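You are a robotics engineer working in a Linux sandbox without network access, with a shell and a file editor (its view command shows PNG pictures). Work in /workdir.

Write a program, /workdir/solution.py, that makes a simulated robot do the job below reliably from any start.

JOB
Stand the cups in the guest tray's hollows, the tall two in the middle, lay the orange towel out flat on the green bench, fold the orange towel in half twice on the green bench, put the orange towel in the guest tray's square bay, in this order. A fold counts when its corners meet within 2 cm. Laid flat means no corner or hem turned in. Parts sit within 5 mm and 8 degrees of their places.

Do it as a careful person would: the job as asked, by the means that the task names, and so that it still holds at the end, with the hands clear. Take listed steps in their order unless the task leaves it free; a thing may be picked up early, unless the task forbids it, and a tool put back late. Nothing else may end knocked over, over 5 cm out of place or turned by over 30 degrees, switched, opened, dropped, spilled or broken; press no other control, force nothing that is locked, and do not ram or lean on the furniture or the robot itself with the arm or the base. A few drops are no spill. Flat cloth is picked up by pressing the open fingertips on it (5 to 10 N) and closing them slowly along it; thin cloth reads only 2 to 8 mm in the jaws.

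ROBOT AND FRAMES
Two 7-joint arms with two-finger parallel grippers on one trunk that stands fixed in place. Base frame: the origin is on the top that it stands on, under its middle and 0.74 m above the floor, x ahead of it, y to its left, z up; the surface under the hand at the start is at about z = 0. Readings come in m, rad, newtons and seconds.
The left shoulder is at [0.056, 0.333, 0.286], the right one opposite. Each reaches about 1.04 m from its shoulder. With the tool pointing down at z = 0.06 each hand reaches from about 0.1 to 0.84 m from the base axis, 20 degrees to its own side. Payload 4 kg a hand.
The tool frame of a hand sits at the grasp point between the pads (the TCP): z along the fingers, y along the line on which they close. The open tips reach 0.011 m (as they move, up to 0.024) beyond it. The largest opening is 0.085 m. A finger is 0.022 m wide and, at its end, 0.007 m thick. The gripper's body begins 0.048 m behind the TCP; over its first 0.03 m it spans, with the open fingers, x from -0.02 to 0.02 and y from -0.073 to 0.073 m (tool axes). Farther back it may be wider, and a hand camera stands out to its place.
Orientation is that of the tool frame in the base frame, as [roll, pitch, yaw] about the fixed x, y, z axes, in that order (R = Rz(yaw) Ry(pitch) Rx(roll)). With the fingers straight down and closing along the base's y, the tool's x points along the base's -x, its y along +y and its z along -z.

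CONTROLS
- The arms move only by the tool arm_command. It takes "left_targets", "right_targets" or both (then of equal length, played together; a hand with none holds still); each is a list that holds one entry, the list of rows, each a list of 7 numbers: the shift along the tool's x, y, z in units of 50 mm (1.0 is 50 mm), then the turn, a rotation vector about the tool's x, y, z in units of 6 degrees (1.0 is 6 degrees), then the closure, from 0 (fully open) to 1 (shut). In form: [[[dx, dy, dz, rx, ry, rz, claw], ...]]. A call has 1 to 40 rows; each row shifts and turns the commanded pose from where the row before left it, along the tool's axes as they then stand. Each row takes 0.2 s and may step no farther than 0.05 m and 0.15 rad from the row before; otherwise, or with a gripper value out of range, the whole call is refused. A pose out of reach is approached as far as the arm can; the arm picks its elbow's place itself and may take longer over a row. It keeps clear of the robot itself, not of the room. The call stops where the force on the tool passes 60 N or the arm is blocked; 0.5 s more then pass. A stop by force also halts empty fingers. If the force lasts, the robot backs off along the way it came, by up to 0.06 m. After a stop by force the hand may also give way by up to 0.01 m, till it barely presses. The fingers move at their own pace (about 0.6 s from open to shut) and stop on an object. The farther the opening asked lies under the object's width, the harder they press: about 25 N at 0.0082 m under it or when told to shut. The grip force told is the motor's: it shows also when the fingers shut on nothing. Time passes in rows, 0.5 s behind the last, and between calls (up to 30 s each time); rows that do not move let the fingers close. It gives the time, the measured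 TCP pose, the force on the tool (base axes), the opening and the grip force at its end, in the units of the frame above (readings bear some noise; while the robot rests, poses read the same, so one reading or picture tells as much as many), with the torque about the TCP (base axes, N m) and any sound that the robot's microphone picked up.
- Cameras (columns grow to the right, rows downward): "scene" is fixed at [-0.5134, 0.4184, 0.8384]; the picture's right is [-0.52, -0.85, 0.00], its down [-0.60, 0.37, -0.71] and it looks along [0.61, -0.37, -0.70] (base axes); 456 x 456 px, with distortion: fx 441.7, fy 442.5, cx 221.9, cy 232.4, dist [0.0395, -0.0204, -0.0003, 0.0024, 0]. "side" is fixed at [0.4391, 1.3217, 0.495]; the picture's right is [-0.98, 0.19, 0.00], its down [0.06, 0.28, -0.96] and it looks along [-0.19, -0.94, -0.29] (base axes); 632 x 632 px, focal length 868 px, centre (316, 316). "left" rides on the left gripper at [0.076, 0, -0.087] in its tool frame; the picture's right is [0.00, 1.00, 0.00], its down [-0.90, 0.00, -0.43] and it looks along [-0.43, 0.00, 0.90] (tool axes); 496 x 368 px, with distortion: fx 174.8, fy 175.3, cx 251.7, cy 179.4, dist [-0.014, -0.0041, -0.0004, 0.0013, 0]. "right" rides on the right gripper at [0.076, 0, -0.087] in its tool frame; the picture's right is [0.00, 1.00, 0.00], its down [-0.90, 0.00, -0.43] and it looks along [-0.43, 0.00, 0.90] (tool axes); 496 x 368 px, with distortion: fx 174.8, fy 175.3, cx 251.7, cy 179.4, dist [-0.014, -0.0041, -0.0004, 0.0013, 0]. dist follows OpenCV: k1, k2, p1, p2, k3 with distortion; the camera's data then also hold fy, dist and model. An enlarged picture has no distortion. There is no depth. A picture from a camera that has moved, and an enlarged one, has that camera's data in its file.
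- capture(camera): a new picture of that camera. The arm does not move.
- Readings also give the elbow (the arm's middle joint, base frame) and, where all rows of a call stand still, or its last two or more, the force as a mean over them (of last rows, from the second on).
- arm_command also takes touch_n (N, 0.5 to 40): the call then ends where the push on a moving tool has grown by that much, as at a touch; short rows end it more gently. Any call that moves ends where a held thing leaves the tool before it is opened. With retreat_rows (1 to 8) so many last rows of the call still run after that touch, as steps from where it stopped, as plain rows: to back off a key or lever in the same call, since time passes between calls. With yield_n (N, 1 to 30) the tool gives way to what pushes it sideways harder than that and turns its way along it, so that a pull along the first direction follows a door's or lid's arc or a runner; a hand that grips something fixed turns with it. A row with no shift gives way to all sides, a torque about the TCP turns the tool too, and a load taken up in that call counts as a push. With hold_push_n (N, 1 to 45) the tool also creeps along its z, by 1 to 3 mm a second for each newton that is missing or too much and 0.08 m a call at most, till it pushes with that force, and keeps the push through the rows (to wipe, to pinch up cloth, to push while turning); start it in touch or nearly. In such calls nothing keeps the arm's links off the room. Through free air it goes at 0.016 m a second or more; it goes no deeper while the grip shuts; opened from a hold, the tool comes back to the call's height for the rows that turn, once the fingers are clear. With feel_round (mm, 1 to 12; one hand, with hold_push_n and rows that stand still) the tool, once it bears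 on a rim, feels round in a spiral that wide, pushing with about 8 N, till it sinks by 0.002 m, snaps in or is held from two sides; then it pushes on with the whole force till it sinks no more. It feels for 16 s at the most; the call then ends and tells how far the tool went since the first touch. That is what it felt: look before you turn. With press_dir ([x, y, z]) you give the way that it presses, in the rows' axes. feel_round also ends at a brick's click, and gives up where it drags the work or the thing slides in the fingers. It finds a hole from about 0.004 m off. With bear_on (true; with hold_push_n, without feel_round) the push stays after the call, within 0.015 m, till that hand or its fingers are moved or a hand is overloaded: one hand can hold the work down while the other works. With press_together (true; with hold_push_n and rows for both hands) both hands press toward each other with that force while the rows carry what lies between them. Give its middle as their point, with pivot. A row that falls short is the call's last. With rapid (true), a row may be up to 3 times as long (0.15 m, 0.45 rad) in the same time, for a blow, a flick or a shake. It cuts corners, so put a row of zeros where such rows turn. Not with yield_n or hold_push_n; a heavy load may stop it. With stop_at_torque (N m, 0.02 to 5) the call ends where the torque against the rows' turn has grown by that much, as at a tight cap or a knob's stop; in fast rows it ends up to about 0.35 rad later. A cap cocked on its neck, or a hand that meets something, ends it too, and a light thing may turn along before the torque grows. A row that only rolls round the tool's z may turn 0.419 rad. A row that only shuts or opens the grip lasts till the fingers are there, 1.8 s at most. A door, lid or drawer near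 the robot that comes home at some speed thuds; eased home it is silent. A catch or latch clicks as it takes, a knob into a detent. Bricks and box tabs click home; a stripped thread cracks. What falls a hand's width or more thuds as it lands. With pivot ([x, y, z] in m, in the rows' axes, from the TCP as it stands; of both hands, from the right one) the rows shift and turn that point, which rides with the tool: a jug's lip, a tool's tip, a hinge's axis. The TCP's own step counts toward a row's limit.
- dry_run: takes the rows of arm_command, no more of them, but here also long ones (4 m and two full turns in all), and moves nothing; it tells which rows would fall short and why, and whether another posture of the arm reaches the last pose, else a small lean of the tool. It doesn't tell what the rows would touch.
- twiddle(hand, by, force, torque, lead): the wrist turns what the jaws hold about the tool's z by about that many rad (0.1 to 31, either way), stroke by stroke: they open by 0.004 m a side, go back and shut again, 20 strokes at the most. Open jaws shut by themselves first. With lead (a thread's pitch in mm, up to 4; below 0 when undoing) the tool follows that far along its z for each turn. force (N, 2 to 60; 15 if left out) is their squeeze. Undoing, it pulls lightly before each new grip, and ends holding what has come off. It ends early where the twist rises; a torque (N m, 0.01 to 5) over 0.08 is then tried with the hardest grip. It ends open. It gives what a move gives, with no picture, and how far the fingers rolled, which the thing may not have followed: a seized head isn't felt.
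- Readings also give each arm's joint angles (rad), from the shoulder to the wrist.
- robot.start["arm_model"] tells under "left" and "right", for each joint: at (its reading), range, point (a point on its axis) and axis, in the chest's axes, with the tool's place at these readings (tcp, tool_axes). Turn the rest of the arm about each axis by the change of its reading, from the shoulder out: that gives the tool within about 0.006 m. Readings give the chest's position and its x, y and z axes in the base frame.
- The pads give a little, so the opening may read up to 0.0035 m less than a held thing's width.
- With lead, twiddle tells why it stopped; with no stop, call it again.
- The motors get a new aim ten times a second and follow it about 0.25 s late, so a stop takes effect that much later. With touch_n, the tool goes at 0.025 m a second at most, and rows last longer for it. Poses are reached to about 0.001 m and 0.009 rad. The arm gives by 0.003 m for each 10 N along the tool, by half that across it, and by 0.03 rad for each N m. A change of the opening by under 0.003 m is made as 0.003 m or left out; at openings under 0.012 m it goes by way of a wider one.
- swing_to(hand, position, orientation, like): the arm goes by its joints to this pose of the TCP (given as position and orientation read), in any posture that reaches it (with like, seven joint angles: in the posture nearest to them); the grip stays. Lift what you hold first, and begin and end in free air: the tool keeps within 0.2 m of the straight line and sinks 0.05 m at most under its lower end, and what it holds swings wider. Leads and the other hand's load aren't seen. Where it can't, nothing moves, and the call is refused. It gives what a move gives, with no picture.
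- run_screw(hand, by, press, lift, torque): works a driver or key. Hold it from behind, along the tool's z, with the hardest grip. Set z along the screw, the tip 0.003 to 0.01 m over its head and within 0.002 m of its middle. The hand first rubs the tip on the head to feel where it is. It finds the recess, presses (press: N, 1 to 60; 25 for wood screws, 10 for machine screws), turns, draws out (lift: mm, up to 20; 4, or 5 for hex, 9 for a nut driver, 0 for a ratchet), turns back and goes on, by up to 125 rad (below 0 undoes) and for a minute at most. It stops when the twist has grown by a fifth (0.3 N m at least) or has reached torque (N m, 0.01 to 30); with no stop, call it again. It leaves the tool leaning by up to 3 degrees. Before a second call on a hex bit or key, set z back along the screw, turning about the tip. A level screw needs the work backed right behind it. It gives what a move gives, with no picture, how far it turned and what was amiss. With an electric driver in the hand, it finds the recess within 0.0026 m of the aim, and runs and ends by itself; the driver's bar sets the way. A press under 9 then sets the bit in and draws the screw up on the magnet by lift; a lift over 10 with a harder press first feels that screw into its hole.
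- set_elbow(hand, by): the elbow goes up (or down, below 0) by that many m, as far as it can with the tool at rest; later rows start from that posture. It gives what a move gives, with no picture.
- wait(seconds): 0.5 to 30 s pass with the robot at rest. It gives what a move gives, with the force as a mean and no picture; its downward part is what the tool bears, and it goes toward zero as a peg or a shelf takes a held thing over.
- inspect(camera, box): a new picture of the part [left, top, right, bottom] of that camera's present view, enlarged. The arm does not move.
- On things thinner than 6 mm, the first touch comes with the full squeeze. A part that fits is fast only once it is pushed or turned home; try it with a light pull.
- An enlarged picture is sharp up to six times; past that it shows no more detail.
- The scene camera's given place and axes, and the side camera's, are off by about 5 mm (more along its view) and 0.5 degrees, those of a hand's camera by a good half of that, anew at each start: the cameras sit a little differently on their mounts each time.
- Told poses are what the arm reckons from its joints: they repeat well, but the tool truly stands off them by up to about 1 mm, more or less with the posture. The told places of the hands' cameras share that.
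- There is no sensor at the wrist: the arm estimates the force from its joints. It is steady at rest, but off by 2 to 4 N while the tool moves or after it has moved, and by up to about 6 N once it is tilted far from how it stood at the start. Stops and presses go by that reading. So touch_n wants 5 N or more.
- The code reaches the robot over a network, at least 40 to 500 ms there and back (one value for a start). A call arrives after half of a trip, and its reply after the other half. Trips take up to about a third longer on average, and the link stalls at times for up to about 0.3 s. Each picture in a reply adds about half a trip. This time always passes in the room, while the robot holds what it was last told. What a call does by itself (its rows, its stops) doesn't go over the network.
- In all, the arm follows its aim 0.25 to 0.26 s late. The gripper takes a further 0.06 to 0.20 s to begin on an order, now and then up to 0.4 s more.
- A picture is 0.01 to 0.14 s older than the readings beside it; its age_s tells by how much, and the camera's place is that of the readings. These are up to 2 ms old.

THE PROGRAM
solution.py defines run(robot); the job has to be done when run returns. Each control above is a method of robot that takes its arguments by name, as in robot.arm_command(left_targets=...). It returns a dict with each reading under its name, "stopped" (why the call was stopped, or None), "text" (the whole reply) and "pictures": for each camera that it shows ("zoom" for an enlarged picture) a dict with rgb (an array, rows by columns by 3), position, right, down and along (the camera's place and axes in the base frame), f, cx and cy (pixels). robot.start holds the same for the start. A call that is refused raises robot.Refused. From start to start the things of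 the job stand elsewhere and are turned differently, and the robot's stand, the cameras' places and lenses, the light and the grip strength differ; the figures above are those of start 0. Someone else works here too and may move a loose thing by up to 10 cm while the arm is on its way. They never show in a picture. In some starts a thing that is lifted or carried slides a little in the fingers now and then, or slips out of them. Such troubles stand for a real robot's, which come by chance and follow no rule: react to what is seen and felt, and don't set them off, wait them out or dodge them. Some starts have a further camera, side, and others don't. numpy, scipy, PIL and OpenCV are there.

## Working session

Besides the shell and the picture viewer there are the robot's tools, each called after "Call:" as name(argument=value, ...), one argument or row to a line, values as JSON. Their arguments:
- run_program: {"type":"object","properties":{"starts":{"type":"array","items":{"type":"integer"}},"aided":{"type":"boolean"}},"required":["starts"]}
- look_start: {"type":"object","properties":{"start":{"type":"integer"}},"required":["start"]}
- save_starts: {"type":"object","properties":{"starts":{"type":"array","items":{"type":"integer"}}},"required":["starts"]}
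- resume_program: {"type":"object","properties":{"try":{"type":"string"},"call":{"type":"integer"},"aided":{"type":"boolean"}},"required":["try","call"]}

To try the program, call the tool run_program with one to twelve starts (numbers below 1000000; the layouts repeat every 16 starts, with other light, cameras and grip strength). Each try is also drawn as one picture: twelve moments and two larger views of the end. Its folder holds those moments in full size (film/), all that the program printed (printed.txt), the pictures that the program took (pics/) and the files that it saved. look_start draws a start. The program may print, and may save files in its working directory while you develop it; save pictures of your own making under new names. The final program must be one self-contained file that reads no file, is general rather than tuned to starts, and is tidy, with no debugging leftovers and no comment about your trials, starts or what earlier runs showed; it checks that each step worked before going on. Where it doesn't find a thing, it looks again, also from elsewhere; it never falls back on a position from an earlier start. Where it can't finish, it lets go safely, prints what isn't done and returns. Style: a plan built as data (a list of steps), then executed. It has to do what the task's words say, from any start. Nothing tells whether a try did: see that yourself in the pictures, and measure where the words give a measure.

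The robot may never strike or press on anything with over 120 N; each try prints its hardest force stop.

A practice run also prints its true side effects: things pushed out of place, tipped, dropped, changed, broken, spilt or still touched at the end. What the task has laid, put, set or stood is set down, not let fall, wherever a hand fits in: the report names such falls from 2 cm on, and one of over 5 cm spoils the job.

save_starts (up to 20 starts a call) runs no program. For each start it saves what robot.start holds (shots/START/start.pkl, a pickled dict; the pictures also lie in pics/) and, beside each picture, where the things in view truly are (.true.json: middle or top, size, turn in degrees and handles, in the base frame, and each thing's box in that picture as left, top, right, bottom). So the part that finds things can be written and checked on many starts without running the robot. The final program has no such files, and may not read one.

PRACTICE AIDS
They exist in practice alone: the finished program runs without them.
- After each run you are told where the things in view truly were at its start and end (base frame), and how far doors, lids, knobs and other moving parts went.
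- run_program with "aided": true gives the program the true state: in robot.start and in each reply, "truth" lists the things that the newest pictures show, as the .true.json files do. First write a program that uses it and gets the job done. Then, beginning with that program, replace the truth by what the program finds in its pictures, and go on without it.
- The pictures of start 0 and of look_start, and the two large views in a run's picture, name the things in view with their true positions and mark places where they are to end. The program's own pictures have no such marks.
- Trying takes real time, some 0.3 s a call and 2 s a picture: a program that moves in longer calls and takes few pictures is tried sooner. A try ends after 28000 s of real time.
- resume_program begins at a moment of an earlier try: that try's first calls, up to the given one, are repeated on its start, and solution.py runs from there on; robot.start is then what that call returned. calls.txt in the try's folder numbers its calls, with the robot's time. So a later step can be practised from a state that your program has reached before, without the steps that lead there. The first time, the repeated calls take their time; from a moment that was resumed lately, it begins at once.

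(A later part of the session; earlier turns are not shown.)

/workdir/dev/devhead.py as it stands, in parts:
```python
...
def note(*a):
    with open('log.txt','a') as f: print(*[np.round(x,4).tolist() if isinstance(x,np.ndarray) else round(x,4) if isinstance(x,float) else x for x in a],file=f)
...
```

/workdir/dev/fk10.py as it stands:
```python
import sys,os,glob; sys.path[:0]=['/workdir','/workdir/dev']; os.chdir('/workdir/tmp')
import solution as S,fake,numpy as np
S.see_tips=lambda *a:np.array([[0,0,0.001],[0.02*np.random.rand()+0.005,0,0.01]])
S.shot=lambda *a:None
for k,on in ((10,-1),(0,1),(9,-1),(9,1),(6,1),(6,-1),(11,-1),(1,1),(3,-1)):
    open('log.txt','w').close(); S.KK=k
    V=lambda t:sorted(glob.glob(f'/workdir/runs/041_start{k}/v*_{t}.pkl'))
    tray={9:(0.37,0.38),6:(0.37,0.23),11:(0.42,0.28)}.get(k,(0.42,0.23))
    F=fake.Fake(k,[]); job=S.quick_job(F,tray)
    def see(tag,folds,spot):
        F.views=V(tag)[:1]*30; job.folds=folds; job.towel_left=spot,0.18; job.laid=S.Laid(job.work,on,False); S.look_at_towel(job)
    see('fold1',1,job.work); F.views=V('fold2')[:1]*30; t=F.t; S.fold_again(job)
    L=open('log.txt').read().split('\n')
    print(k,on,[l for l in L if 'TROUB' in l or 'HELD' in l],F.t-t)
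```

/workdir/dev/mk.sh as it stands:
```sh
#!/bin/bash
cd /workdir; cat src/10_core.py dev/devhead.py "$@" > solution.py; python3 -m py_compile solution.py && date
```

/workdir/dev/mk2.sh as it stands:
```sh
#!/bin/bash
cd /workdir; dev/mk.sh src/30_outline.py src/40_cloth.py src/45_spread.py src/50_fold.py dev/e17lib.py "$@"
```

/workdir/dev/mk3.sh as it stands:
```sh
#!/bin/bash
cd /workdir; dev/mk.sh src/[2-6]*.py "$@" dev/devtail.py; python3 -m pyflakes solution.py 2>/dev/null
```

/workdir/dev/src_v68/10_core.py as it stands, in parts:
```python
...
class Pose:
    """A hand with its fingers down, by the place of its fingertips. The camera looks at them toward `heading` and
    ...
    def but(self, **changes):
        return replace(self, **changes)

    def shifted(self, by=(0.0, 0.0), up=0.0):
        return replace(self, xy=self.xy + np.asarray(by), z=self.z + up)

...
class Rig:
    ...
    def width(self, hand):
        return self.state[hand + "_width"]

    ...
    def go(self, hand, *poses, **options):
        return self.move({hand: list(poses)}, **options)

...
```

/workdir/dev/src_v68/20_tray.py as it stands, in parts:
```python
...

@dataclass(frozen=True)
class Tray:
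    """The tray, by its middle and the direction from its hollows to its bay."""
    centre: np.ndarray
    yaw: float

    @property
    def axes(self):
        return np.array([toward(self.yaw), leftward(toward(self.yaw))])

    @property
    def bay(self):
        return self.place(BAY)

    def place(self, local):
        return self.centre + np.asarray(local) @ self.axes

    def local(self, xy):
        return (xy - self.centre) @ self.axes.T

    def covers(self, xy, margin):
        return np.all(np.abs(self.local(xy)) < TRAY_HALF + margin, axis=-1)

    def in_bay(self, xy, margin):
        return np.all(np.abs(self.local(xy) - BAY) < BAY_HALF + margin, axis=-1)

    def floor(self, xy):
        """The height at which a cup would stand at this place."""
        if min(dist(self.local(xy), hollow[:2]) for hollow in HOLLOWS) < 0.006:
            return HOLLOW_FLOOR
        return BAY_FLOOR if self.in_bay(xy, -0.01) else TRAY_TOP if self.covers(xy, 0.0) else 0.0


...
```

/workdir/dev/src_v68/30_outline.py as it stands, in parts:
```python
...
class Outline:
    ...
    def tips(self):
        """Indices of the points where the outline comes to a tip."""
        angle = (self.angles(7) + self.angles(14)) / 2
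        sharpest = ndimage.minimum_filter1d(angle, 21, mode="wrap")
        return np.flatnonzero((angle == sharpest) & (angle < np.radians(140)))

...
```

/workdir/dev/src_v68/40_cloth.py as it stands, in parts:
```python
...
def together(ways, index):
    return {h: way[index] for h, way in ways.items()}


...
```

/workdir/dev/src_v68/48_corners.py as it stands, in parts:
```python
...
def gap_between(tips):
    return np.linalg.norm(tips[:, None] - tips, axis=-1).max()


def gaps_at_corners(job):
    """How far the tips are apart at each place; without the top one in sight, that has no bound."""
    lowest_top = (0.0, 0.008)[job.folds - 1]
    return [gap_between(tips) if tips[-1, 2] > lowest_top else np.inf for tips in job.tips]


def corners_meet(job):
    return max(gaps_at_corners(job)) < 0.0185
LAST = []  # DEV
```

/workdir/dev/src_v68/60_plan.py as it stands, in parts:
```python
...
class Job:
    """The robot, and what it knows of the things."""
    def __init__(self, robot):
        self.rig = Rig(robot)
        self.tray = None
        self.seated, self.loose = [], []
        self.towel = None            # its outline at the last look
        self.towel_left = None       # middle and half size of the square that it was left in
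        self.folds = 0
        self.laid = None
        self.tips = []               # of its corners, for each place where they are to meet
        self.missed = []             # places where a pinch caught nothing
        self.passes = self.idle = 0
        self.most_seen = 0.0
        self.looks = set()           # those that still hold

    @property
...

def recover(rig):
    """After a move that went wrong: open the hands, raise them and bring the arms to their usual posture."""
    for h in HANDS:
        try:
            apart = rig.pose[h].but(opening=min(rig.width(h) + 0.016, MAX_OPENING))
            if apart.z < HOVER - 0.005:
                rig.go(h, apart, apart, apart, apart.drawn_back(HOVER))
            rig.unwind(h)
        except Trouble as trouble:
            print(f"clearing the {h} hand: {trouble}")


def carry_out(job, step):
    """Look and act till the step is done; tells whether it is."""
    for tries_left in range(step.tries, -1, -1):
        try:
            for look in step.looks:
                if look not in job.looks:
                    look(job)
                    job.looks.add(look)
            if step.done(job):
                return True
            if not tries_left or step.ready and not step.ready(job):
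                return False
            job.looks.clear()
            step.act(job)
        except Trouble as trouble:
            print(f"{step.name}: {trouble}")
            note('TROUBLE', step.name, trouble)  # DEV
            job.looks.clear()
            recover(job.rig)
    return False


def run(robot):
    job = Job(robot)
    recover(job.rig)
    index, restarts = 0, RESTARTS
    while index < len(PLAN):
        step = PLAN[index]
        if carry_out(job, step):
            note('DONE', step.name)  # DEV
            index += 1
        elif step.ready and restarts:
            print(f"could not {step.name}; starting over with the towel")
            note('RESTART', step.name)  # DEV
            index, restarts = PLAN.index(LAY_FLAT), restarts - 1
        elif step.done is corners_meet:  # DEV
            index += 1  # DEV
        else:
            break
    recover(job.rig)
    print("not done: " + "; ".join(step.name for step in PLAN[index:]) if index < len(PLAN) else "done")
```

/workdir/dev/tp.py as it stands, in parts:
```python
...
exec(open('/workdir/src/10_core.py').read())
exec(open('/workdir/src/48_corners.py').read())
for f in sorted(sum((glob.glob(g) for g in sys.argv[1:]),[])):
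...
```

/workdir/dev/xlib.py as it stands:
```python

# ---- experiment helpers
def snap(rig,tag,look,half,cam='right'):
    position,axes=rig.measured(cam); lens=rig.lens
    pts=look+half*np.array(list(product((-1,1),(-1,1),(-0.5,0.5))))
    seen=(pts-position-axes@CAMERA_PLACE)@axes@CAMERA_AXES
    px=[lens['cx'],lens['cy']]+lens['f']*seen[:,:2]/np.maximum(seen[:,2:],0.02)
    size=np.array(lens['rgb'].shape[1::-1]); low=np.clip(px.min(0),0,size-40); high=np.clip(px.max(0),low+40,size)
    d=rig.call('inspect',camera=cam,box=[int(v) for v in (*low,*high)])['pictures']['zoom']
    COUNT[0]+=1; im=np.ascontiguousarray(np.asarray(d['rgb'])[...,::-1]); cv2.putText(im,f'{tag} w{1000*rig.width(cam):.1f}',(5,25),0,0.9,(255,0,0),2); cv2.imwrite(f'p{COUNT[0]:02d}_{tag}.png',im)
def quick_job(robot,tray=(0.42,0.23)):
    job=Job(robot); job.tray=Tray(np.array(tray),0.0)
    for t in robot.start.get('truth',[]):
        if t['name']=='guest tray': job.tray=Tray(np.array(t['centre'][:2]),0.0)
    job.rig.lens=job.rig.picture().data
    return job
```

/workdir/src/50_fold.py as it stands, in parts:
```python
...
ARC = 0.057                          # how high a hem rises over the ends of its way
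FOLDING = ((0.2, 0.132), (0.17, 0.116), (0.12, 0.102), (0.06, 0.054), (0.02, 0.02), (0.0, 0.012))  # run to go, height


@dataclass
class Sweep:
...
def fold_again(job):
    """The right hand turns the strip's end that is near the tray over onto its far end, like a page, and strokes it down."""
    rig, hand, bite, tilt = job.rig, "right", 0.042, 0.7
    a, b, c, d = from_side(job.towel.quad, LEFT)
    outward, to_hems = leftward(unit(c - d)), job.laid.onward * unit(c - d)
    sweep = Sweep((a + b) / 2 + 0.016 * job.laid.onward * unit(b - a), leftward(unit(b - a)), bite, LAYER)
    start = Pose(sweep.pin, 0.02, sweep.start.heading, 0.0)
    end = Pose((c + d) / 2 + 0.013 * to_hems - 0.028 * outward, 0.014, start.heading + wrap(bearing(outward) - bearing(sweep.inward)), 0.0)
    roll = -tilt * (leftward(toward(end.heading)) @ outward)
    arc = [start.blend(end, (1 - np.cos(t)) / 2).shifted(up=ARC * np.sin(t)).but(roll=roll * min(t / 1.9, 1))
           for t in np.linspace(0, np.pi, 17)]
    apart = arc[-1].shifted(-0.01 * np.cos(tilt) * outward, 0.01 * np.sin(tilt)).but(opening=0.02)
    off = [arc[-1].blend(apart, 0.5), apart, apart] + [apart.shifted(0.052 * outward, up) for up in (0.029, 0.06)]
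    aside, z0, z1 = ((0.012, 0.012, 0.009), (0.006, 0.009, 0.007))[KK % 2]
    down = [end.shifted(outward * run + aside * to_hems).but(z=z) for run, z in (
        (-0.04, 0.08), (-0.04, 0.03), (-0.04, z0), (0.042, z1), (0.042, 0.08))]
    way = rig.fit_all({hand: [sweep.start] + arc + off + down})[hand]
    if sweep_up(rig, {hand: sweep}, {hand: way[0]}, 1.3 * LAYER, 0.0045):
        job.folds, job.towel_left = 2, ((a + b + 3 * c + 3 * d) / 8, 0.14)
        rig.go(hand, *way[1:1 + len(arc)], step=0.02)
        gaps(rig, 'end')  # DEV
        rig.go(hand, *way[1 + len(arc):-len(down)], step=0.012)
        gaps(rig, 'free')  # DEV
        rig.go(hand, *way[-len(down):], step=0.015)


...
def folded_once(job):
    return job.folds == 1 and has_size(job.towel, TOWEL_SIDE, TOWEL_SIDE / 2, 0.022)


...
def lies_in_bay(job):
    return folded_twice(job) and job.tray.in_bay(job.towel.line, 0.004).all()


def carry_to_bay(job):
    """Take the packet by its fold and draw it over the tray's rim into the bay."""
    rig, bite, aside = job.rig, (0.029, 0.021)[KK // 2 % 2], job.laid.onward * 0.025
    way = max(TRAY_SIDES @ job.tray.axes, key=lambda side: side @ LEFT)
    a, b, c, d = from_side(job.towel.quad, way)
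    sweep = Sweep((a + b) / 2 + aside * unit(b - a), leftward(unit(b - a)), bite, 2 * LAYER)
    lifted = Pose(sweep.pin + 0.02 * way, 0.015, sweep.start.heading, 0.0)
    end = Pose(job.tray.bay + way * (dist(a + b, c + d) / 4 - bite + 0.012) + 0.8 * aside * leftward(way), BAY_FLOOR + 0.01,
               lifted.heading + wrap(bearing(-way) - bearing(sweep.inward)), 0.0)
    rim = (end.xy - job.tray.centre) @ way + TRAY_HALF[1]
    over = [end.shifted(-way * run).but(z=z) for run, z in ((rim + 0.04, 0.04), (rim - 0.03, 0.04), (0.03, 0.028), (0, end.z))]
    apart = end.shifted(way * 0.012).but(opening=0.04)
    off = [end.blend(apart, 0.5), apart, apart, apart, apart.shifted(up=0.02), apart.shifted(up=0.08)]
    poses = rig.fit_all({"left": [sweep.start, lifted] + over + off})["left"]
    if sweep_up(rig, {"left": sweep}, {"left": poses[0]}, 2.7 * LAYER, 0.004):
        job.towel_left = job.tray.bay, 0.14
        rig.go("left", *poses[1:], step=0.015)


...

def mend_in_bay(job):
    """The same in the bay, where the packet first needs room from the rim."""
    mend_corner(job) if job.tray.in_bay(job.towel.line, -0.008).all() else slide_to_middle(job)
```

```bash
cd /workdir; cp -r src dev/src_v70; python3 - <<'E'
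import re
p='src/50_fold.py'; s=open(p).read()
s=s.replace("""    end = Pose((c + d) / 2 + 0.013 * to_hems - 0.028 * outward, 0.014,""","""    end = Pose((c + d) / 2 + 0.014 * to_hems - 0.032 * outward, 0.014,""")
s=s.replace("""    aside, z0, z1 = ((0.012, 0.012, 0.009), (0.006, 0.009, 0.007))[KK % 2]
    down = [end.shifted(outward * run + aside * to_hems).but(z=z) for run, z in (
        (-0.04, 0.08), (-0.04, 0.03), (-0.04, z0), (0.042, z1), (0.042, 0.08))]
""","""    down = [end.shifted(outward * run + 0.012 * to_hems).but(z=z) for run, z in STROKE]
""")
s=s.replace("""        job.folds, job.towel_left = 2, ((a + b + 3 * c + 3 * d) / 8, 0.14)
        rig.go(hand, *way[1:1 + len(arc)], step=0.02)
""","""        job.folds, job.towel_left = 2, ((a + b + 3 * c + 3 * d) / 8, 0.14)
        if PLEAT[0] < rig.width(hand) < PLEAT[1]:
            note('VAR pleat')  # DEV
            way = [p.shifted((0.01 * to_hems - 0.005 * outward) * min(i / len(arc), 1)) for i, p in enumerate(way)]
        rig.go(hand, *way[1:1 + len(arc)], step=0.02)
""")
s=s.replace("""(0.02, 0.02), (0.0, 0.012))  # run to go, height
""","""(0.02, 0.02), (0.0, 0.012))  # run to go, height
STROKE = ((-0.038, 0.08), (-0.038, 0.03), (-0.038, 0.012), (0.044, 0.009), (0.044, 0.08))  # run, height
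PLEAT = (0.004, 0.006)               # jaws this far apart hold a pleat as well, which draws the corners toward them
""")
s=s.replace("rig, bite, aside = job.rig, (0.029, 0.021)[KK // 2 % 2], job.laid.onward * 0.025","rig, bite, aside = job.rig, 0.021, job.laid.onward * 0.025")
s=s.replace("- bite + 0.012) + 0.8 * aside","- bite + 0.008) + 0.8 * aside")
s=s[:s.index("\n\ndef mend_in_bay")]
open(p,'w').write(s)

p='src/48_corners.py'; s=open(p).read()
s=s.replace('''    """How far the tips are apart at each place; without the top one in sight, that has no bound."""
    lowest_top = (0.0, 0.008)[job.folds - 1]
    return [gap_between(tips) if tips[-1, 2] > lowest_top else np.inf for tips in job.tips]


def corners_meet(job):
    return max(gaps_at_corners(job)) < 0.0185
''','''    """How far the tips are apart at each place. Where none lies high enough to be the top one, that one may be
    turned in, and the gap has no bound till the corner has been combed."""
    lowest_top = 0.0 if job.folds == 1 or job.attempts else 0.008
    return [gap_between(tips) if tips[-1, 2] > lowest_top else np.inf for tips in job.tips]


def corners_meet(job):
    """Whether the tips are together. The margin for the error of sight shrinks with each mend."""
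    return max(gaps_at_corners(job)) < 0.0185 + 0.0015 * min(job.attempts, 2)
''')
open(p,'w').write(s)

p='src/60_plan.py'; s=open(p).read()
s=s.replace("""        self.looks = set()           # those that still hold
""","""        self.attempts = 0            # made at the present step
        self.looks = set()           # those that still hold
""")
i=s.index("@dataclass(frozen=True)\nclass Step"); j=s.index("def recover")
s=s[:i]+'''@dataclass(frozen=True)
class Step:
    name: str
    looks: tuple                     # take in the things
    done: Callable                   # whether they are as the step is to leave them
    act: Callable                    # makes one attempt
    tries: int
    ready: Callable = None           # whether an attempt can start from them
    redo: bool = False               # if it fails, the towel is laid flat anew
    needed: bool = True              # the later steps can't do without it


CUPS, TOWEL, CORNERS = (look_at_cups,), (look_at_towel,), (look_at_towel, look_at_corners)
LAY_FLAT = Step("lay the towel flat", TOWEL, lies_flat, flatten, 16)
CENTRE = Step("slide the towel to the middle of the bay", TOWEL, lies_square, slide_to_middle, 3, lies_in_bay, needed=False)
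PLAN = [
    Step("stand the cups in the tray", CUPS, cups_are_seated, seat_a_cup, 12),
    LAY_FLAT,
    Step("fold the towel in half", TOWEL, folded_once, fold_once, 3, lies_flat, redo=True),
    Step("bring the first fold's corners together", CORNERS, corners_meet, mend_corner, 1, folded_once, redo=True, needed=False),
    Step("fold the towel in half again", TOWEL, folded_twice, fold_again, 4, folded_once, redo=True),
    Step("bring the second fold's corners together", CORNERS, corners_meet, mend_corner, 2, folded_twice, redo=True, needed=False),
    Step("put the towel in the tray's bay", (look_at_bay, look_at_towel), lies_in_bay, carry_to_bay, 4, waits_on_bench, redo=True),
    CENTRE,
    Step("bring its corners together in the bay", CORNERS, corners_meet, mend_corner, 3, lies_in_bay, redo=True, needed=False),
    CENTRE,
    Step("see that the cups still stand in the tray", CUPS, cups_are_seated, seat_a_cup, 3),
]
REDOS = 2


'''+s[j:]
s=s.replace("""    for tries_left in range(step.tries, -1, -1):
        try:
""","""    for attempts in range(step.tries + 1):
        job.attempts = attempts
        try:
""").replace("if not tries_left or step.ready","if attempts == step.tries or step.ready")
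i=s.index("def run(robot)")
s=s[:i]+'''def run(robot):
    job = Job(robot)
    recover(job.rig)
    index, redos, failed = 0, REDOS, []
    while index < len(PLAN):
        step = PLAN[index]
        if carry_out(job, step):
            note('DONE', step.name)  # DEV
            index, failed = index + 1, [other for other in failed if other is not step]
        elif step.redo and redos:
            print(f"could not {step.name}; starting over with the towel")
            note('RESTART', step.name)  # DEV
            index, redos, failed = PLAN.index(LAY_FLAT), redos - 1, []
        elif not step.needed:
            index, failed = index + 1, failed + [step]
        else:
            break
    recover(job.rig)
    left = dict.fromkeys(step.name for step in failed + PLAN[index:])
    print("not done: " + "; ".join(left) if left else "done")
'''
open(p,'w').write(s)
E
cat src/20_tray.py src/22_cups.py src/24_cupmove.py src/26_cupdo.py
```

```text
# ---------------------------------------------------------------- seeing the tray

TRAY_HALF = np.array([0.132, 0.122])
TRAY_SIDES = np.array([[1.0, 0], [0, 1], [-1, 0], [0, -1]])
TRAY_TOP, HOLLOW_FLOOR, BAY_FLOOR = 0.018, 0.01, 0.006
BAY, BAY_HALF = np.array([0.032, 0.0]), np.array([0.09, 0.11])
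HOLLOWS = ((-0.094, -0.027, 0.0175), (-0.094, 0.027, 0.0175), (-0.094, -0.088, 0.0225), (-0.094, 0.088, 0.0225))  # x, y, radius


@dataclass(frozen=True)
class Tray:
    """The tray, by its middle and the direction from its hollows to its bay."""
    centre: np.ndarray
    yaw: float

    @property
    def axes(self):
        return np.array([toward(self.yaw), leftward(toward(self.yaw))])

    @property
    def bay(self):
        return self.place(BAY)

    def place(self, local):
        return self.centre + np.asarray(local) @ self.axes

    def local(self, xy):
        return (xy - self.centre) @ self.axes.T

    def covers(self, xy, margin):
        return np.all(np.abs(self.local(xy)) < TRAY_HALF + margin, axis=-1)

    def in_bay(self, xy, margin):
        return np.all(np.abs(self.local(xy) - BAY) < BAY_HALF + margin, axis=-1)

    def floor(self, xy):
        """The height at which a cup would stand at this place."""
        if min(dist(self.local(xy), hollow[:2]) for hollow in HOLLOWS) < 0.006:
            return HOLLOW_FLOOR
        return BAY_FLOOR if self.in_bay(xy, -0.01) else TRAY_TOP if self.covers(xy, 0.0) else 0.0


def spot_tray(picture, centre):
    """The wooden rectangle of the tray's size on the green bench, roughly; or None."""
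    view = TopView(picture, centre, 0.48, TRAY_TOP, 0.004)
    wood = view.seen & (view.red > 0.2) & (view.red < 0.46) & (view.yellow > 0.1)
    offsets, best = view.cell * (np.stack(np.indices((101, 101)), axis=-1) - 50), (0.55, None)
    for yaw in np.radians(range(0, 180, 3)):
        covers = Tray(np.zeros(2), yaw).covers
        rim, round_it = covers(offsets, 0) & ~covers(offsets, -0.016), covers(offsets, 0.02) & ~covers(offsets, 0.004)
        score = cv2.filter2D(np.float32(wood), -1, np.float32(rim / rim.sum() - round_it / round_it.sum()), borderType=cv2.BORDER_CONSTANT)
        if score.max() > best[0]:
            best = score.max(), Tray(view.grid.reshape(-1, 2)[score.argmax()], yaw)
    return best[1]


def tray_border(picture, tray, search):
    """Where wood meets bench near the tray's sides in an enlarged picture, as rows of column, row, height and side."""
    rows, out = [], np.arange(-search - 0.004, search + 0.004, 0.0004)
    for side, (outward, half) in enumerate(zip(TRAY_SIDES, np.tile(TRAY_HALF, 2))):
        z = 0.0 if tray.local(picture.position[:2]) @ outward > half else TRAY_TOP
        along = np.linspace(-0.108, 0.108, 37)[:, None, None] * leftward(outward)
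        points = at_height(tray.place(along + (half + out)[:, None] * outward), z)
        rgb, seen = picture.sample(points)
        red, yellow = (ndimage.gaussian_filter1d(tint(rgb), 2) for tint in (redness, yellowness))
        fall = np.maximum(-np.gradient(red + yellow, axis=1), 1e-6)
        likely = (red[:, :-18] - red[:, 18:] > 0.24) & (yellow[:, :-18] - yellow[:, 18:] > 0.1) & seen[:, :-18] & seen[:, 18:]
        for i in np.flatnonzero(likely.sum(axis=1) > 4):
            k = 9 + np.argmax(fall[i, 9:-9] * likely[i])
            point = np.average(points[i, k - 6:k + 7], axis=0, weights=fall[i, k - 6:k + 7] ** 2)
            rows.append((*picture.project(point), z, side))
    return np.reshape(rows, (-1, 4))


def border_errors(picture, tray, border):
    sides = border[:, 3].astype(int)
    local = tray.local(picture.on_plane(border[:, :2], border[:, 2]))
    return np.sum(local * TRAY_SIDES[sides], axis=1) - TRAY_HALF[sides % 2]


def fit_tray(shots, tray, mount, calibrate=False):
    """The tray, and with `calibrate` also the camera's mount, that best fit its border in these enlarged pictures.
    The tray is None where the pictures do not show it there."""
    leeway = np.array([0.01, 0.01, 0.1, 0.0005] + [0.003 * calibrate] * 3 + [0.005 * calibrate] * 3)

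    def changed(steps):
        by = steps * leeway
        return Tray(tray.centre + by[:2], tray.yaw + by[2]), by[3], mount + by[4:]

    def errors(steps):
        moved, swell, mounted = changed(steps)
        return np.concatenate([border_errors(Picture(shot, mounted), moved, border) - swell for shot, border in zip(shots, borders)])

    steps = np.zeros(10)
    for search in (0.014, 0.005, 0.003):
        moved, _, mounted = changed(steps)
        borders = [tray_border(Picture(shot, mounted), moved, search) for shot in shots]
        across = np.bincount(np.vstack(borders)[:, 3].astype(int) % 2, minlength=2)
        if across.min() < 10:
            return None, mount
        steps = least_squares(lambda s: np.append(np.arcsinh(errors(s) / 0.0006) / 2, s), steps).x
    good = all(len(border) > 20 for border in borders) and np.mean(np.abs(errors(steps)) < 0.0012) > 0.85
    note('FIT', np.std(errors(steps)), steps[3] * leeway[3], [len(b) for b in borders], good)  # DEV
    return changed(steps)[::2] if good else (None, mount)


def hollows_show(picture, tray):
    """How clearly the rims of the hollows show at their places."""
    ring = toward(np.linspace(0, 2 * np.pi, 40, endpoint=False)).T
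    rims = [np.vstack([[x, y] + (radius + out) * ring for x, y, radius in HOLLOWS]) for out in (0.003, -0.003)]
    outside, inside = np.log(picture.sample(at_height(tray.place(rims), TRAY_TOP))[0][..., 0] + 3)
    return np.mean(np.clip(np.abs(outside - inside), 0, 0.15))


def find_tray(picture, rough, mount):
    """The tray in an enlarged picture, from its rough place; or None."""
    fits = [fit_tray([picture.data], Tray(rough.centre, rough.yaw + turn), mount)[0] for turn in (0, np.pi / 2)]
    trays = [Tray(tray.centre, wrap(tray.yaw + turn)) for tray in fits if tray for turn in (0, np.pi)]
    return max(trays, key=lambda tray: hollows_show(picture, tray), default=None)


TRAY_VANTAGES = ((0.42, 0.25), (0.42, -0.05), (0.4, 0.5), (0.45, -0.3), (0.28, 0.15))
CALIBRATION_VIEWS = (((0.0, 0.0), 0.3, 4.7), ((-0.05, -0.09), 0.22, 3.1), ((0.0, 0.0), 0.14, 1.6),
                     ((-0.09, 0.05), 0.24, 1.6), ((0.0, 0.0), 0.22, 0.3))  # place on the tray, height, turn


def tray_picture(rig, tray):
    return rig.close_up(square(tray.centre, 0.17, 0.0))


def search_tray(rig, vantages):
    for spot in vantages:
        rig.look_from(spot, 0.3)
        rough = spot_tray(rig.picture(), spot)
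        if rough:
            rig.look_from(rough.centre, 0.28)
            tray = find_tray(tray_picture(rig, rough), rough, rig.mount)
            if tray:
                return tray
    raise Trouble("the tray is nowhere to be seen")


def measure_tray(job):
    """Find the tray and view it from all round, which also tells how the hand's camera sits on its mount."""
    rig, last, job.tray = job.rig, job.tray, None
    tray = search_tray(rig, ((last.centre,) if last else ()) + TRAY_VANTAGES)
    shots = []
    for place, z, turn in CALIBRATION_VIEWS[::1 if rig.wrist_turn("left", rig.pose["left"]) > 2.5 else -1]:
        rig.look_from(tray.place(place), z, turn)
        shots.append(tray_picture(rig, tray).data)
    job.tray, mount = fit_tray(shots, tray, np.zeros(6), calibrate=True)
    if job.tray is None:
        raise Trouble("the views of the tray do not agree")
    rig.mount = mount
    note('TRAY', job.tray.centre, np.degrees(job.tray.yaw), 1000 * mount); things(rig, 'tray')  # DEV


def look_at_tray(job, place, z, turn=None):
    """An enlarged picture from over this place on the tray, which is measured anew if it has been moved."""
    for _ in range(3):
        if job.tray:
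            job.rig.look_from(job.tray.place(place), z, turn)
            picture = tray_picture(job.rig, job.tray)
            now = fit_tray([picture.data], job.tray, job.rig.mount)[0]
            if now and dist(now.centre, job.tray.centre) + 0.1 * abs(now.yaw - job.tray.yaw) < 0.003:
                return picture
        measure_tray(job)
    raise Trouble("the tray is not seen twice at one place")

# ---------------------------------------------------------------- seeing the cups

@dataclass(frozen=True)
class Kind:
    name: str
    radius: float
    height: float
    lip: float                       # height of the bright line of its rim
    hold: float                      # height over the cup's foot of the lowest point of the fingers that hold it


TALL, LOW = Kind("tall", 0.018, 0.05, 0.0494, 0.018), Kind("low", 0.024, 0.028, 0.026, 0.012)


@dataclass(frozen=True, eq=False)
class Cup:
    """An upright cup, by the middle of its foot."""
    kind: Kind
    xy: np.ndarray
    z: float = 0.0

    @property
    def top(self):
        return self.z + self.kind.height

    @property
    def balls(self):
        """Small balls round its outside."""
        ring = self.xy + self.kind.radius * toward(np.linspace(0, 2 * np.pi, 16, endpoint=False)).T
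        return at_height(np.vstack([at_height(ring, self.z), at_height(ring, self.top)]), 0.0)

    def grip(self, heading, lean, opening):
        """The pose whose pads, closing, meet the cup's sides near the rim."""
        z = self.z + self.kind.hold + 0.011 * abs(np.sin(lean))
        contact = min(self.top - 0.001, z + 0.02)
        return Pose(self.xy - (contact - z) * np.tan(lean) * toward(heading), z, heading, opening, lean)


def seats(tray):
    """The cups as they are to stand in the tray."""
    return [Cup(TALL if radius < 0.02 else LOW, tray.place([x, y]), HOLLOW_FLOOR) for x, y, radius in HOLLOWS]


def rim_scores(view, radius):
    """For each cell of a top view, how well a white cup's rim of this radius fits round it (1 at best)."""
    rgb = cv2.GaussianBlur(view.rgb, (0, 0), 0.0005 / view.cell)
    light = np.log(rgb.sum(axis=-1) + 10)
    white = np.clip((view.red - view.yellow) / 0.2, 0, 1) * (view.red < 0.24) * (rgb.mean(axis=-1) > 0.3 * view.bench.mean())
    white = np.float32(white * view.seen)

    def beside(field, offset):
        move = np.float32([[1, 0, offset[1] / view.cell], [0, 1, offset[0] / view.cell]])
        return cv2.warpAffine(field, move, field.shape[::-1], flags=cv2.INTER_LINEAR | cv2.WARP_INVERSE_MAP)

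    ways, score = toward(np.linspace(0, 2 * np.pi, 24, endpoint=False)).T, 0.0
    for way in ways:
        rim, inside, outside = (radius - 0.0014) * way, (radius - 0.0055) * way, (radius + 0.0022) * way
        rim_light, rim_white = beside(light, rim), beside(white, rim)
        ridge = np.tanh((rim_light - beside(light, inside)) / 0.15)
        edge = np.tanh((rim_light - beside(light, outside)) / 0.25 + rim_white - beside(white, outside))
        score += rim_white * (ridge * beside(white, inside) + edge) / 2
    return score / len(ways)


def see_cups(picture, centre, half, z=0.0, kinds=(TALL, LOW), least=0.55):
    """The cups that stand at height z in this part of a picture, each with its score, the clearest first."""
    found = []
    for kind in kinds:
        view = TopView(picture, centre, half + 0.03, z + kind.lip)
        score = rim_scores(view, kind.radius)
        for cell in np.argwhere((score > least) & (score == ndimage.maximum_filter(score, 31))):
            near = np.maximum(score[cell[0] - 3:cell[0] + 4, cell[1] - 3:cell[1] + 4] - 0.7 * score[tuple(cell)], 0)
            if near.shape == (7, 7):
                found.append((float(score[tuple(cell)]), Cup(kind, view.place(cell - 3 + ndimage.center_of_mass(near)), z)))
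    return clearest(found)


def clearest(found):
    """Of scored sightings that overlap, the best."""
    found = sorted(found, key=lambda pair: -pair[0])
    return [(score, cup) for k, (score, cup) in enumerate(found) if all(dist(cup.xy, other.xy) > 0.034 for _, other in found[:k])]

# ---------------------------------------------------------------- planning the cups' ways

# Upright cylinders (x, y, radius, top): the left arm's foot, and the trunk's foot, bracket and pole.
ROBOT_POSTS = [(0.06, 0.33, 0.052, 0.36), (0.0, 0.0, 0.05, 0.11), (0.056, 0.011, 0.02, 0.11), (0.056, -0.011, 0.02, 0.11),
               (-0.02, 0.0, 0.035, 1.0)]
CUP_LEANS = np.radians([0, 8, -8, 16, -16, 23, -23, 30, 35, 40, 45])
CUP_HEADINGS = np.radians(range(-135, 480, 10))
CARRY_HEIGHTS = (0.011, 0.029, 0.047, 0.069)
HOVER = 0.085                        # height of the fingertips that clears every cup


class Surroundings:
    """What the left hand has to keep clear of among the cups."""

    def __init__(self, tray, cups):
        self.tray = tray
        self.posts = np.array(ROBOT_POSTS + [(*cup.xy, cup.kind.radius, cup.top) for cup in cups])

    def gaps(self, balls):
        """The room between these balls and each post, and lastly the tray."""
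        beside = np.hypot(balls[:, :1] - self.posts[:, 0], balls[:, 1:2] - self.posts[:, 1]) - self.posts[:, 2]
        beside = np.column_stack([beside, (np.abs(self.tray.local(balls[:, :2])) - TRAY_HALF).max(axis=1)])
        above = balls[:, 2:3] - np.append(self.posts[:, 3], TRAY_TOP)
        return (np.hypot(np.maximum(beside, 0), np.maximum(above, 0)) - balls[:, 3:]).min(axis=0)

    def crowding(self, balls):
        """A cost for the lack of room round these balls; infinite where they touch something."""
        gaps = self.gaps(balls)
        return np.inf if gaps.min() < 0.002 else float(np.sum(np.maximum(1 - gaps / 0.018, 0) ** 2))


@lru_cache(200)
def grips_in_reach(rig, cup, lean, play):
    """The grips with this lean that the left hand can come to, each with the balls that it sweeps on its way in."""
    grips = []
    for heading in CUP_HEADINGS:
        grip = cup.grip(heading, lean, 2 * cup.kind.radius + play)
        if rig.reaches("left", grip) and rig.reaches("left", grip.drawn_back(HOVER)):
            way = [grip.drawn_back(z) for z in np.linspace(grip.z, HOVER, 4)]
            grips.append((grip, np.vstack([part for p in way for part in (p.balls, p.finger_balls)])))
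    return grips


def free_grips(rig, cup, around, lean, play):
    """Those of them that touch nothing, as (cost, pose). Reaching behind the robot costs extra."""
    grips = [(around.crowding(swept) + 3 * max(-swept[:, 0].min(), 0), grip)
             for grip, swept in grips_in_reach(rig, cup, lean, play)]
    return [grip for grip in grips if grip[0] < np.inf]


def carrying_way(rig, cup, take, put, around, wider):
    """A way for the hand from one grip to the other that keeps the cup low, as (cost, poses), or None."""
    ends = [p.but(z=take.z - cup.z, opening=2 * cup.kind.radius) for p in (take, put)]
    count = 8 + int(40 * dist(take.xy, put.xy) + 8 * abs(put.heading - take.heading))
    way = [ends[0]] + [rig.round_shoulder("left", *ends, f / count, wider) for f in range(1, count)] + [ends[1]]
    heights = []
    for pose in way:
        held = Cup(cup.kind, pose.xy + dist(cup.xy, take.xy) * np.sign(take.lean) * toward(pose.heading))
        balls = np.vstack([pose.balls, pose.finger_balls, held.balls])
        heights.append(next((z for z in CARRY_HEIGHTS if around.gaps(balls + [0, 0, z, 0]).min() > 0.007), None))
        if heights[-1] is None or rig.wrist_bend("left", pose) < LEAST_BEND:
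            return None
    heights = ndimage.maximum_filter1d(heights, 3)
    return 12 * (heights.max() + heights.mean()) + 2 * abs(wider), [p.shifted(up=z) for p, z in zip(way, heights)]


@dataclass
class CupMove:
    cost: float
    cup: Cup
    goal: Cup
    take: Pose = None
    way: list = None
    put: Pose = None


def plan_cup(rig, cup, goal, around):
    """The easiest move of a cup to its goal, with the left hand at one lean all the way, which keeps it upright."""
    pairs, best = [], CupMove(100.0, cup, goal)
    for lean in CUP_LEANS:
        takes, puts = free_grips(rig, cup, around, lean, 0.02), free_grips(rig, goal, around, lean, 0.012)
        both = sorted(((a + b + 0.4 * abs(lean) + 0.1 * abs(put.heading - take.heading), take, put)
                       for (a, take), (b, put) in product(takes, puts)), key=lambda pair: pair[0])
        pairs += both[:8:4] + [pair for pair in both[5:] if abs(pair[1].heading - pair[2].heading) < 1][:1]
    for (cost, take, put), wider in product(sorted(pairs, key=lambda pair: pair[0]), (0, -0.04, 0.04, -0.08)):
        if cost + 0.5 + 2 * abs(wider) < best.cost:
            carry = carrying_way(rig, cup, take, put, around, wider)
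            if carry and cost + carry[0] < best.cost:
                best = CupMove(cost + carry[0], cup, goal, take, carry[1], put)
    return best


def plan_cups(rig, tray, loose, seated):
    """The moves that take the loose cups to the free hollows of their kinds, in the easiest order."""
    def by_kind_and_bearing(cups):
        return sorted(cups, key=lambda cup: (cup.kind.name, bearing(cup.xy - rig.shoulder["left"][:2])))

    goals = by_kind_and_bearing(seat for seat in seats(tray) if all(dist(seat.xy, cup.xy) > 0.01 for cup in seated))
    pairs = list(zip(by_kind_and_bearing(loose), goals))

    @lru_cache(None)
    def move(index, before):
        others = [pair[i in before] for i, pair in enumerate(pairs) if i != index]
        return plan_cup(rig, *pairs[index], Surroundings(tray, seated + others))

    plans = ([move(index, frozenset(order[:k])) for k, index in enumerate(order)] for order in permutations(range(len(pairs))))
    return min(plans, key=lambda plan: sum(move.cost * (1.01 - 0.001 * k) for k, move in enumerate(plan)))


def plan_detour(rig, tray, loose, seated):
    """The easiest move of a loose cup to the bench before the hollows, from where it can be taken another way."""
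    moves = []
    for cup, y in product(loose, (-0.08, 0.0, 0.08)):
        goal = Cup(cup.kind, tray.place([-0.18, y]))
        if dist(cup.xy, goal.xy) > 0.03:
            moves.append(plan_cup(rig, cup, goal, Surroundings(tray, seated + [other for other in loose if other is not cup])))
    return min(moves, key=lambda move: move.cost)

# ---------------------------------------------------------------- standing the cups in the tray

CUP_VANTAGES = ((-1.3, 0.22, 1.57), (-0.4, 0.22, 1.57), (0.5, 0.22, 1.57), (1.2, 0.22, 1.57), (0.0, 0.3, 3.1),
                (-0.9, 0.3, 3.1), (-1.2, 0.45, 3.1), (-0.8, 0.5, 1.57), (-1.3, 0.22, 4.7))  # bearing, distance, turn
SQUEEZE = 0.009                      # how far under a cup's width the jaws aim
FEELING = [np.zeros(2)] + [0.0022 * toward(angle) for angle in np.radians([0, 180, 60, 240, 120, 300])]


def sightings(picture, tray, centre, half):
    """The scored cups in this part of a picture, on the bench or on the tray."""
    found = [pair for pair in see_cups(picture, centre, half) if not tray.covers(pair[1].xy, 0.02)]
    for _, cup in see_cups(picture, tray.centre, 0.17, HOLLOW_FLOOR):
        if tray.covers(cup.xy, 0.02):
            found += see_cups(picture, cup.xy, 0.015, tray.floor(cup.xy), [cup.kind])[:1]
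    return found


def sits_in(cup, seat):
    return cup.kind is seat.kind and dist(cup.xy, seat.xy) < 0.004


def look_at_cups(job):
    """Look till two cups of each kind are seen, and sort them into those in their hollows and the loose ones."""
    rig = job.rig
    picture = look_at_tray(job, (-0.07, 0.0), 0.2)
    found = sightings(picture, job.tray, job.tray.centre, 0.2)
    job.seated = [seat for seat in seats(job.tray) if any(sits_in(cup, seat) for _, cup in found)]
    keep(rig, 'row', picture)  # DEV
    if len(job.seated) == len(HOLLOWS):
        turn = rig.wrist_turn("left", rig.pose["left"])
        picture = look_at_tray(job, (-0.07, 0.0), 0.18, turn + (2.5 if turn < np.pi else -2.5))
        found = sightings(picture, job.tray, job.tray.centre, 0.2)
        job.seated = [seat for seat in seats(job.tray) if any(sits_in(cup, seat) for _, cup in found)]
        keep(rig, 'row', picture)  # DEV
    for angle, out, turn in CUP_VANTAGES:
        cups = [cup for _, cup in clearest(found) if all(dist(cup.xy, seat.xy) > 0.02 for seat in job.seated)]
        missing = {kind: 2 - sum(seat.kind is kind for seat in job.seated) for kind in (TALL, LOW)}
        job.loose = [cup for kind, count in missing.items() for cup in [c for c in cups if c.kind is kind][:count]]
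        if len(job.seated + job.loose) == len(HOLLOWS):
            note('SEEN', len(job.seated), [(round(s, 2), c.kind.name[0], np.round(c.xy, 4).tolist(), c.z) for s, c in clearest(found)]); things(rig, 'seen')  # DEV
            return
        spot = rig.shoulder["left"][:2] + out * toward(angle)
        rig.look_from(spot, 0.22, turn)
        picture = rig.close_up(square(spot, 0.2, 0.0))
        found += sightings(picture, job.tray, spot, 0.3)
        keep(rig, 'survey', picture)  # DEV
    raise Trouble("not all four cups are seen standing")


def cups_are_seated(job):
    return len(job.seated) == len(HOLLOWS)


def open_and_leave(rig, opening):
    apart = rig.pose["left"].but(opening=opening)
    rig.go("left", apart, apart, apart, apart.drawn_back(HOVER))


def take_cup(rig, move):
    """Grip the cup, after a last look from just over it."""
    cup, width = move.cup, 2 * move.cup.kind.radius
    rig.unwind("left")
    rig.travel({"left": move.take.drawn_back(HOVER)})
    picture = rig.close_up(square(cup.xy, 0.055, cup.top))
    keep(rig, 'hover', picture)  # DEV
    seen = see_cups(picture, cup.xy, 0.006, cup.z, [cup.kind])
    if not seen:
        raise Trouble("the cup is no longer at its place")
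    grip = move.take.shifted(seen[0][1].xy - cup.xy)
    rig.go("left", grip.drawn_back(cup.top + 0.012))
    if rig.go("left", grip, touch_n=7):
        rig.go("left", grip.drawn_back(HOVER))
        raise Trouble("the fingers touched something on their way round the cup")
    rig.go("left", *[grip.but(opening=width + more) for more in (0.006, 0.0, -SQUEEZE, -SQUEEZE, -SQUEEZE)])
    note('WIDTH', rig.width('left'), grip.xy - move.take.xy); things(rig, 'shut')  # DEV
    check_hold(rig, move)


def check_hold(rig, move):
    if abs(rig.width("left") - 2 * move.cup.kind.radius + 0.001) > 0.004:
        open_and_leave(rig, move.take.opening)
        raise Trouble("the cup is not in the fingers")


def carry_cup(rig, move, way):
    opening = rig.pose["left"].opening
    rig.go("left", *[p.but(opening=opening) for p in way], step=0.02)
    note('WIDTH', rig.width('left')); things(rig, 'over')  # DEV
    check_hold(rig, move)


def lower_cup(rig, put):
    """Lower the held cup till it bears on something; gives how far over the pose `put` that is."""
    put = put.but(opening=rig.pose["left"].opening)
    rig.go("left", put.but(z=max(rig.pose["left"].z, put.z + 0.012)), step=0.01)
    rig.go("left", put.shifted(up=-0.003), step=0.002, touch_n=6)
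    note('PUT', rig.read_pose("left").z - put.z); things(rig, 'down')  # DEV
    return rig.read_pose("left").z - put.z


def feel_into_hollow(rig, move):
    """Lower the cup at the hollow's place, and round it if it bears on the rim; tells whether it went in."""
    for offset in FEELING:
        if lower_cup(rig, move.put.shifted(offset)) < 0.004:
            return True
        rig.go("left", rig.pose["left"].shifted(up=0.004))
        check_hold(rig, move)
    return False


def seat_a_cup(job):
    """Take the cup that is best taken next to its hollow. If it does not go in, it is stood back where it was."""
    rig = job.rig
    move = plan_cups(rig, job.tray, job.loose, job.seated)[0]
    if move.take is None:
        move = plan_detour(rig, job.tray, job.loose, job.seated)
    if move.take is None:
        raise Trouble("the hand has no room to take a cup")
    note('MOVE', move.cup.kind.name, move.cup.xy, move.goal.xy, np.degrees([move.take.lean, move.take.heading, move.put.heading]), move.cost)  # DEV
    take_cup(rig, move)
    carry_cup(rig, move, [rig.pose["left"].but(z=move.way[0].z)] + move.way)
    if not feel_into_hollow(rig, move):
        carry_cup(rig, move, [p.shifted(up=0.008) for p in move.way[::-1]])
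        lower_cup(rig, move.take)
    open_and_leave(rig, move.put.opening)
```

```bash
cd /workdir; python3 - <<'E'
p='src/50_fold.py'; s=open(p).read()
s=s.replace("return job.folds == 1 and has_size","return job.folds > 0 and has_size")
s=s.replace("job.tray.in_bay(job.towel.line, 0.004).all()","job.tray.in_bay(job.towel.line, 0.015).all()")
open(p,'w').write(s)
E
grep -n KK src/*.py; dev/mk3.sh dev/xlib.py; python3 dev/fk9.py 2>&1 | tail -5; python3 dev/fk10.py 2>&1 | tail -5; dev/mk3.sh
```

```text
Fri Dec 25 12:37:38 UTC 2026
Traceback (most recent call last):
  File "/workdir/dev/fk9.py", line 13, in <module>
    see('bay',2,job.tray.bay); S.look_at_corners(job); S.mend_in_bay(job); S.mend_corner(job); S.slide_to_middle(job); S.flatten(job)
                                                       ^^^^^^^^^^^^^
AttributeError: module 'solution' has no attribute 'mend_in_bay'. Did you mean: 'lies_in_bay'?
6 1 ['HELD [0.004]'] 27.3
6 -1 ['HELD [0.004]'] 27.3
11 -1 ['HELD [0.004]'] 27.900000000000002
1 1 ['HELD [0.004]'] 27.499999999999996
3 -1 ['HELD [0.004]'] 27.5
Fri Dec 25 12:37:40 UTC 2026
```

```bash
cd /workdir; sed -i 's/S.mend_in_bay(job); //' dev/fk9.py; dev/mk3.sh dev/xlib.py; python3 dev/fk9.py 2>&1 | tail -3;  dev/mk3.sh; tail -c 600 solution.py
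```

```text
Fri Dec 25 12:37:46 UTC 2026
11 -1 ['4', '4', '4', '4'] [] [] 206.90000000000015
1 1 ['4', '2', '4', '4'] [] [] 209.30000000000013
3 -1 ['4', '4', '4', '4'] [] [] 203.70000000000016
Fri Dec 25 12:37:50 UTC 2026
           print(f"could not {step.name}; starting over with the towel")
            note('RESTART', step.name)  # DEV
            index, redos, failed = PLAN.index(LAY_FLAT), redos - 1, []
        elif not step.needed:
            index, failed = index + 1, failed + [step]
        else:
            break
    recover(job.rig)
    left = dict.fromkeys(step.name for step in failed + PLAN[index:])
    print("not done: " + "; ".join(left) if left else "done")
_run=run
def run(robot):
    try: _run(robot)
    except Exception:
        import traceback; note(traceback.format_exc()); print('failed')
```

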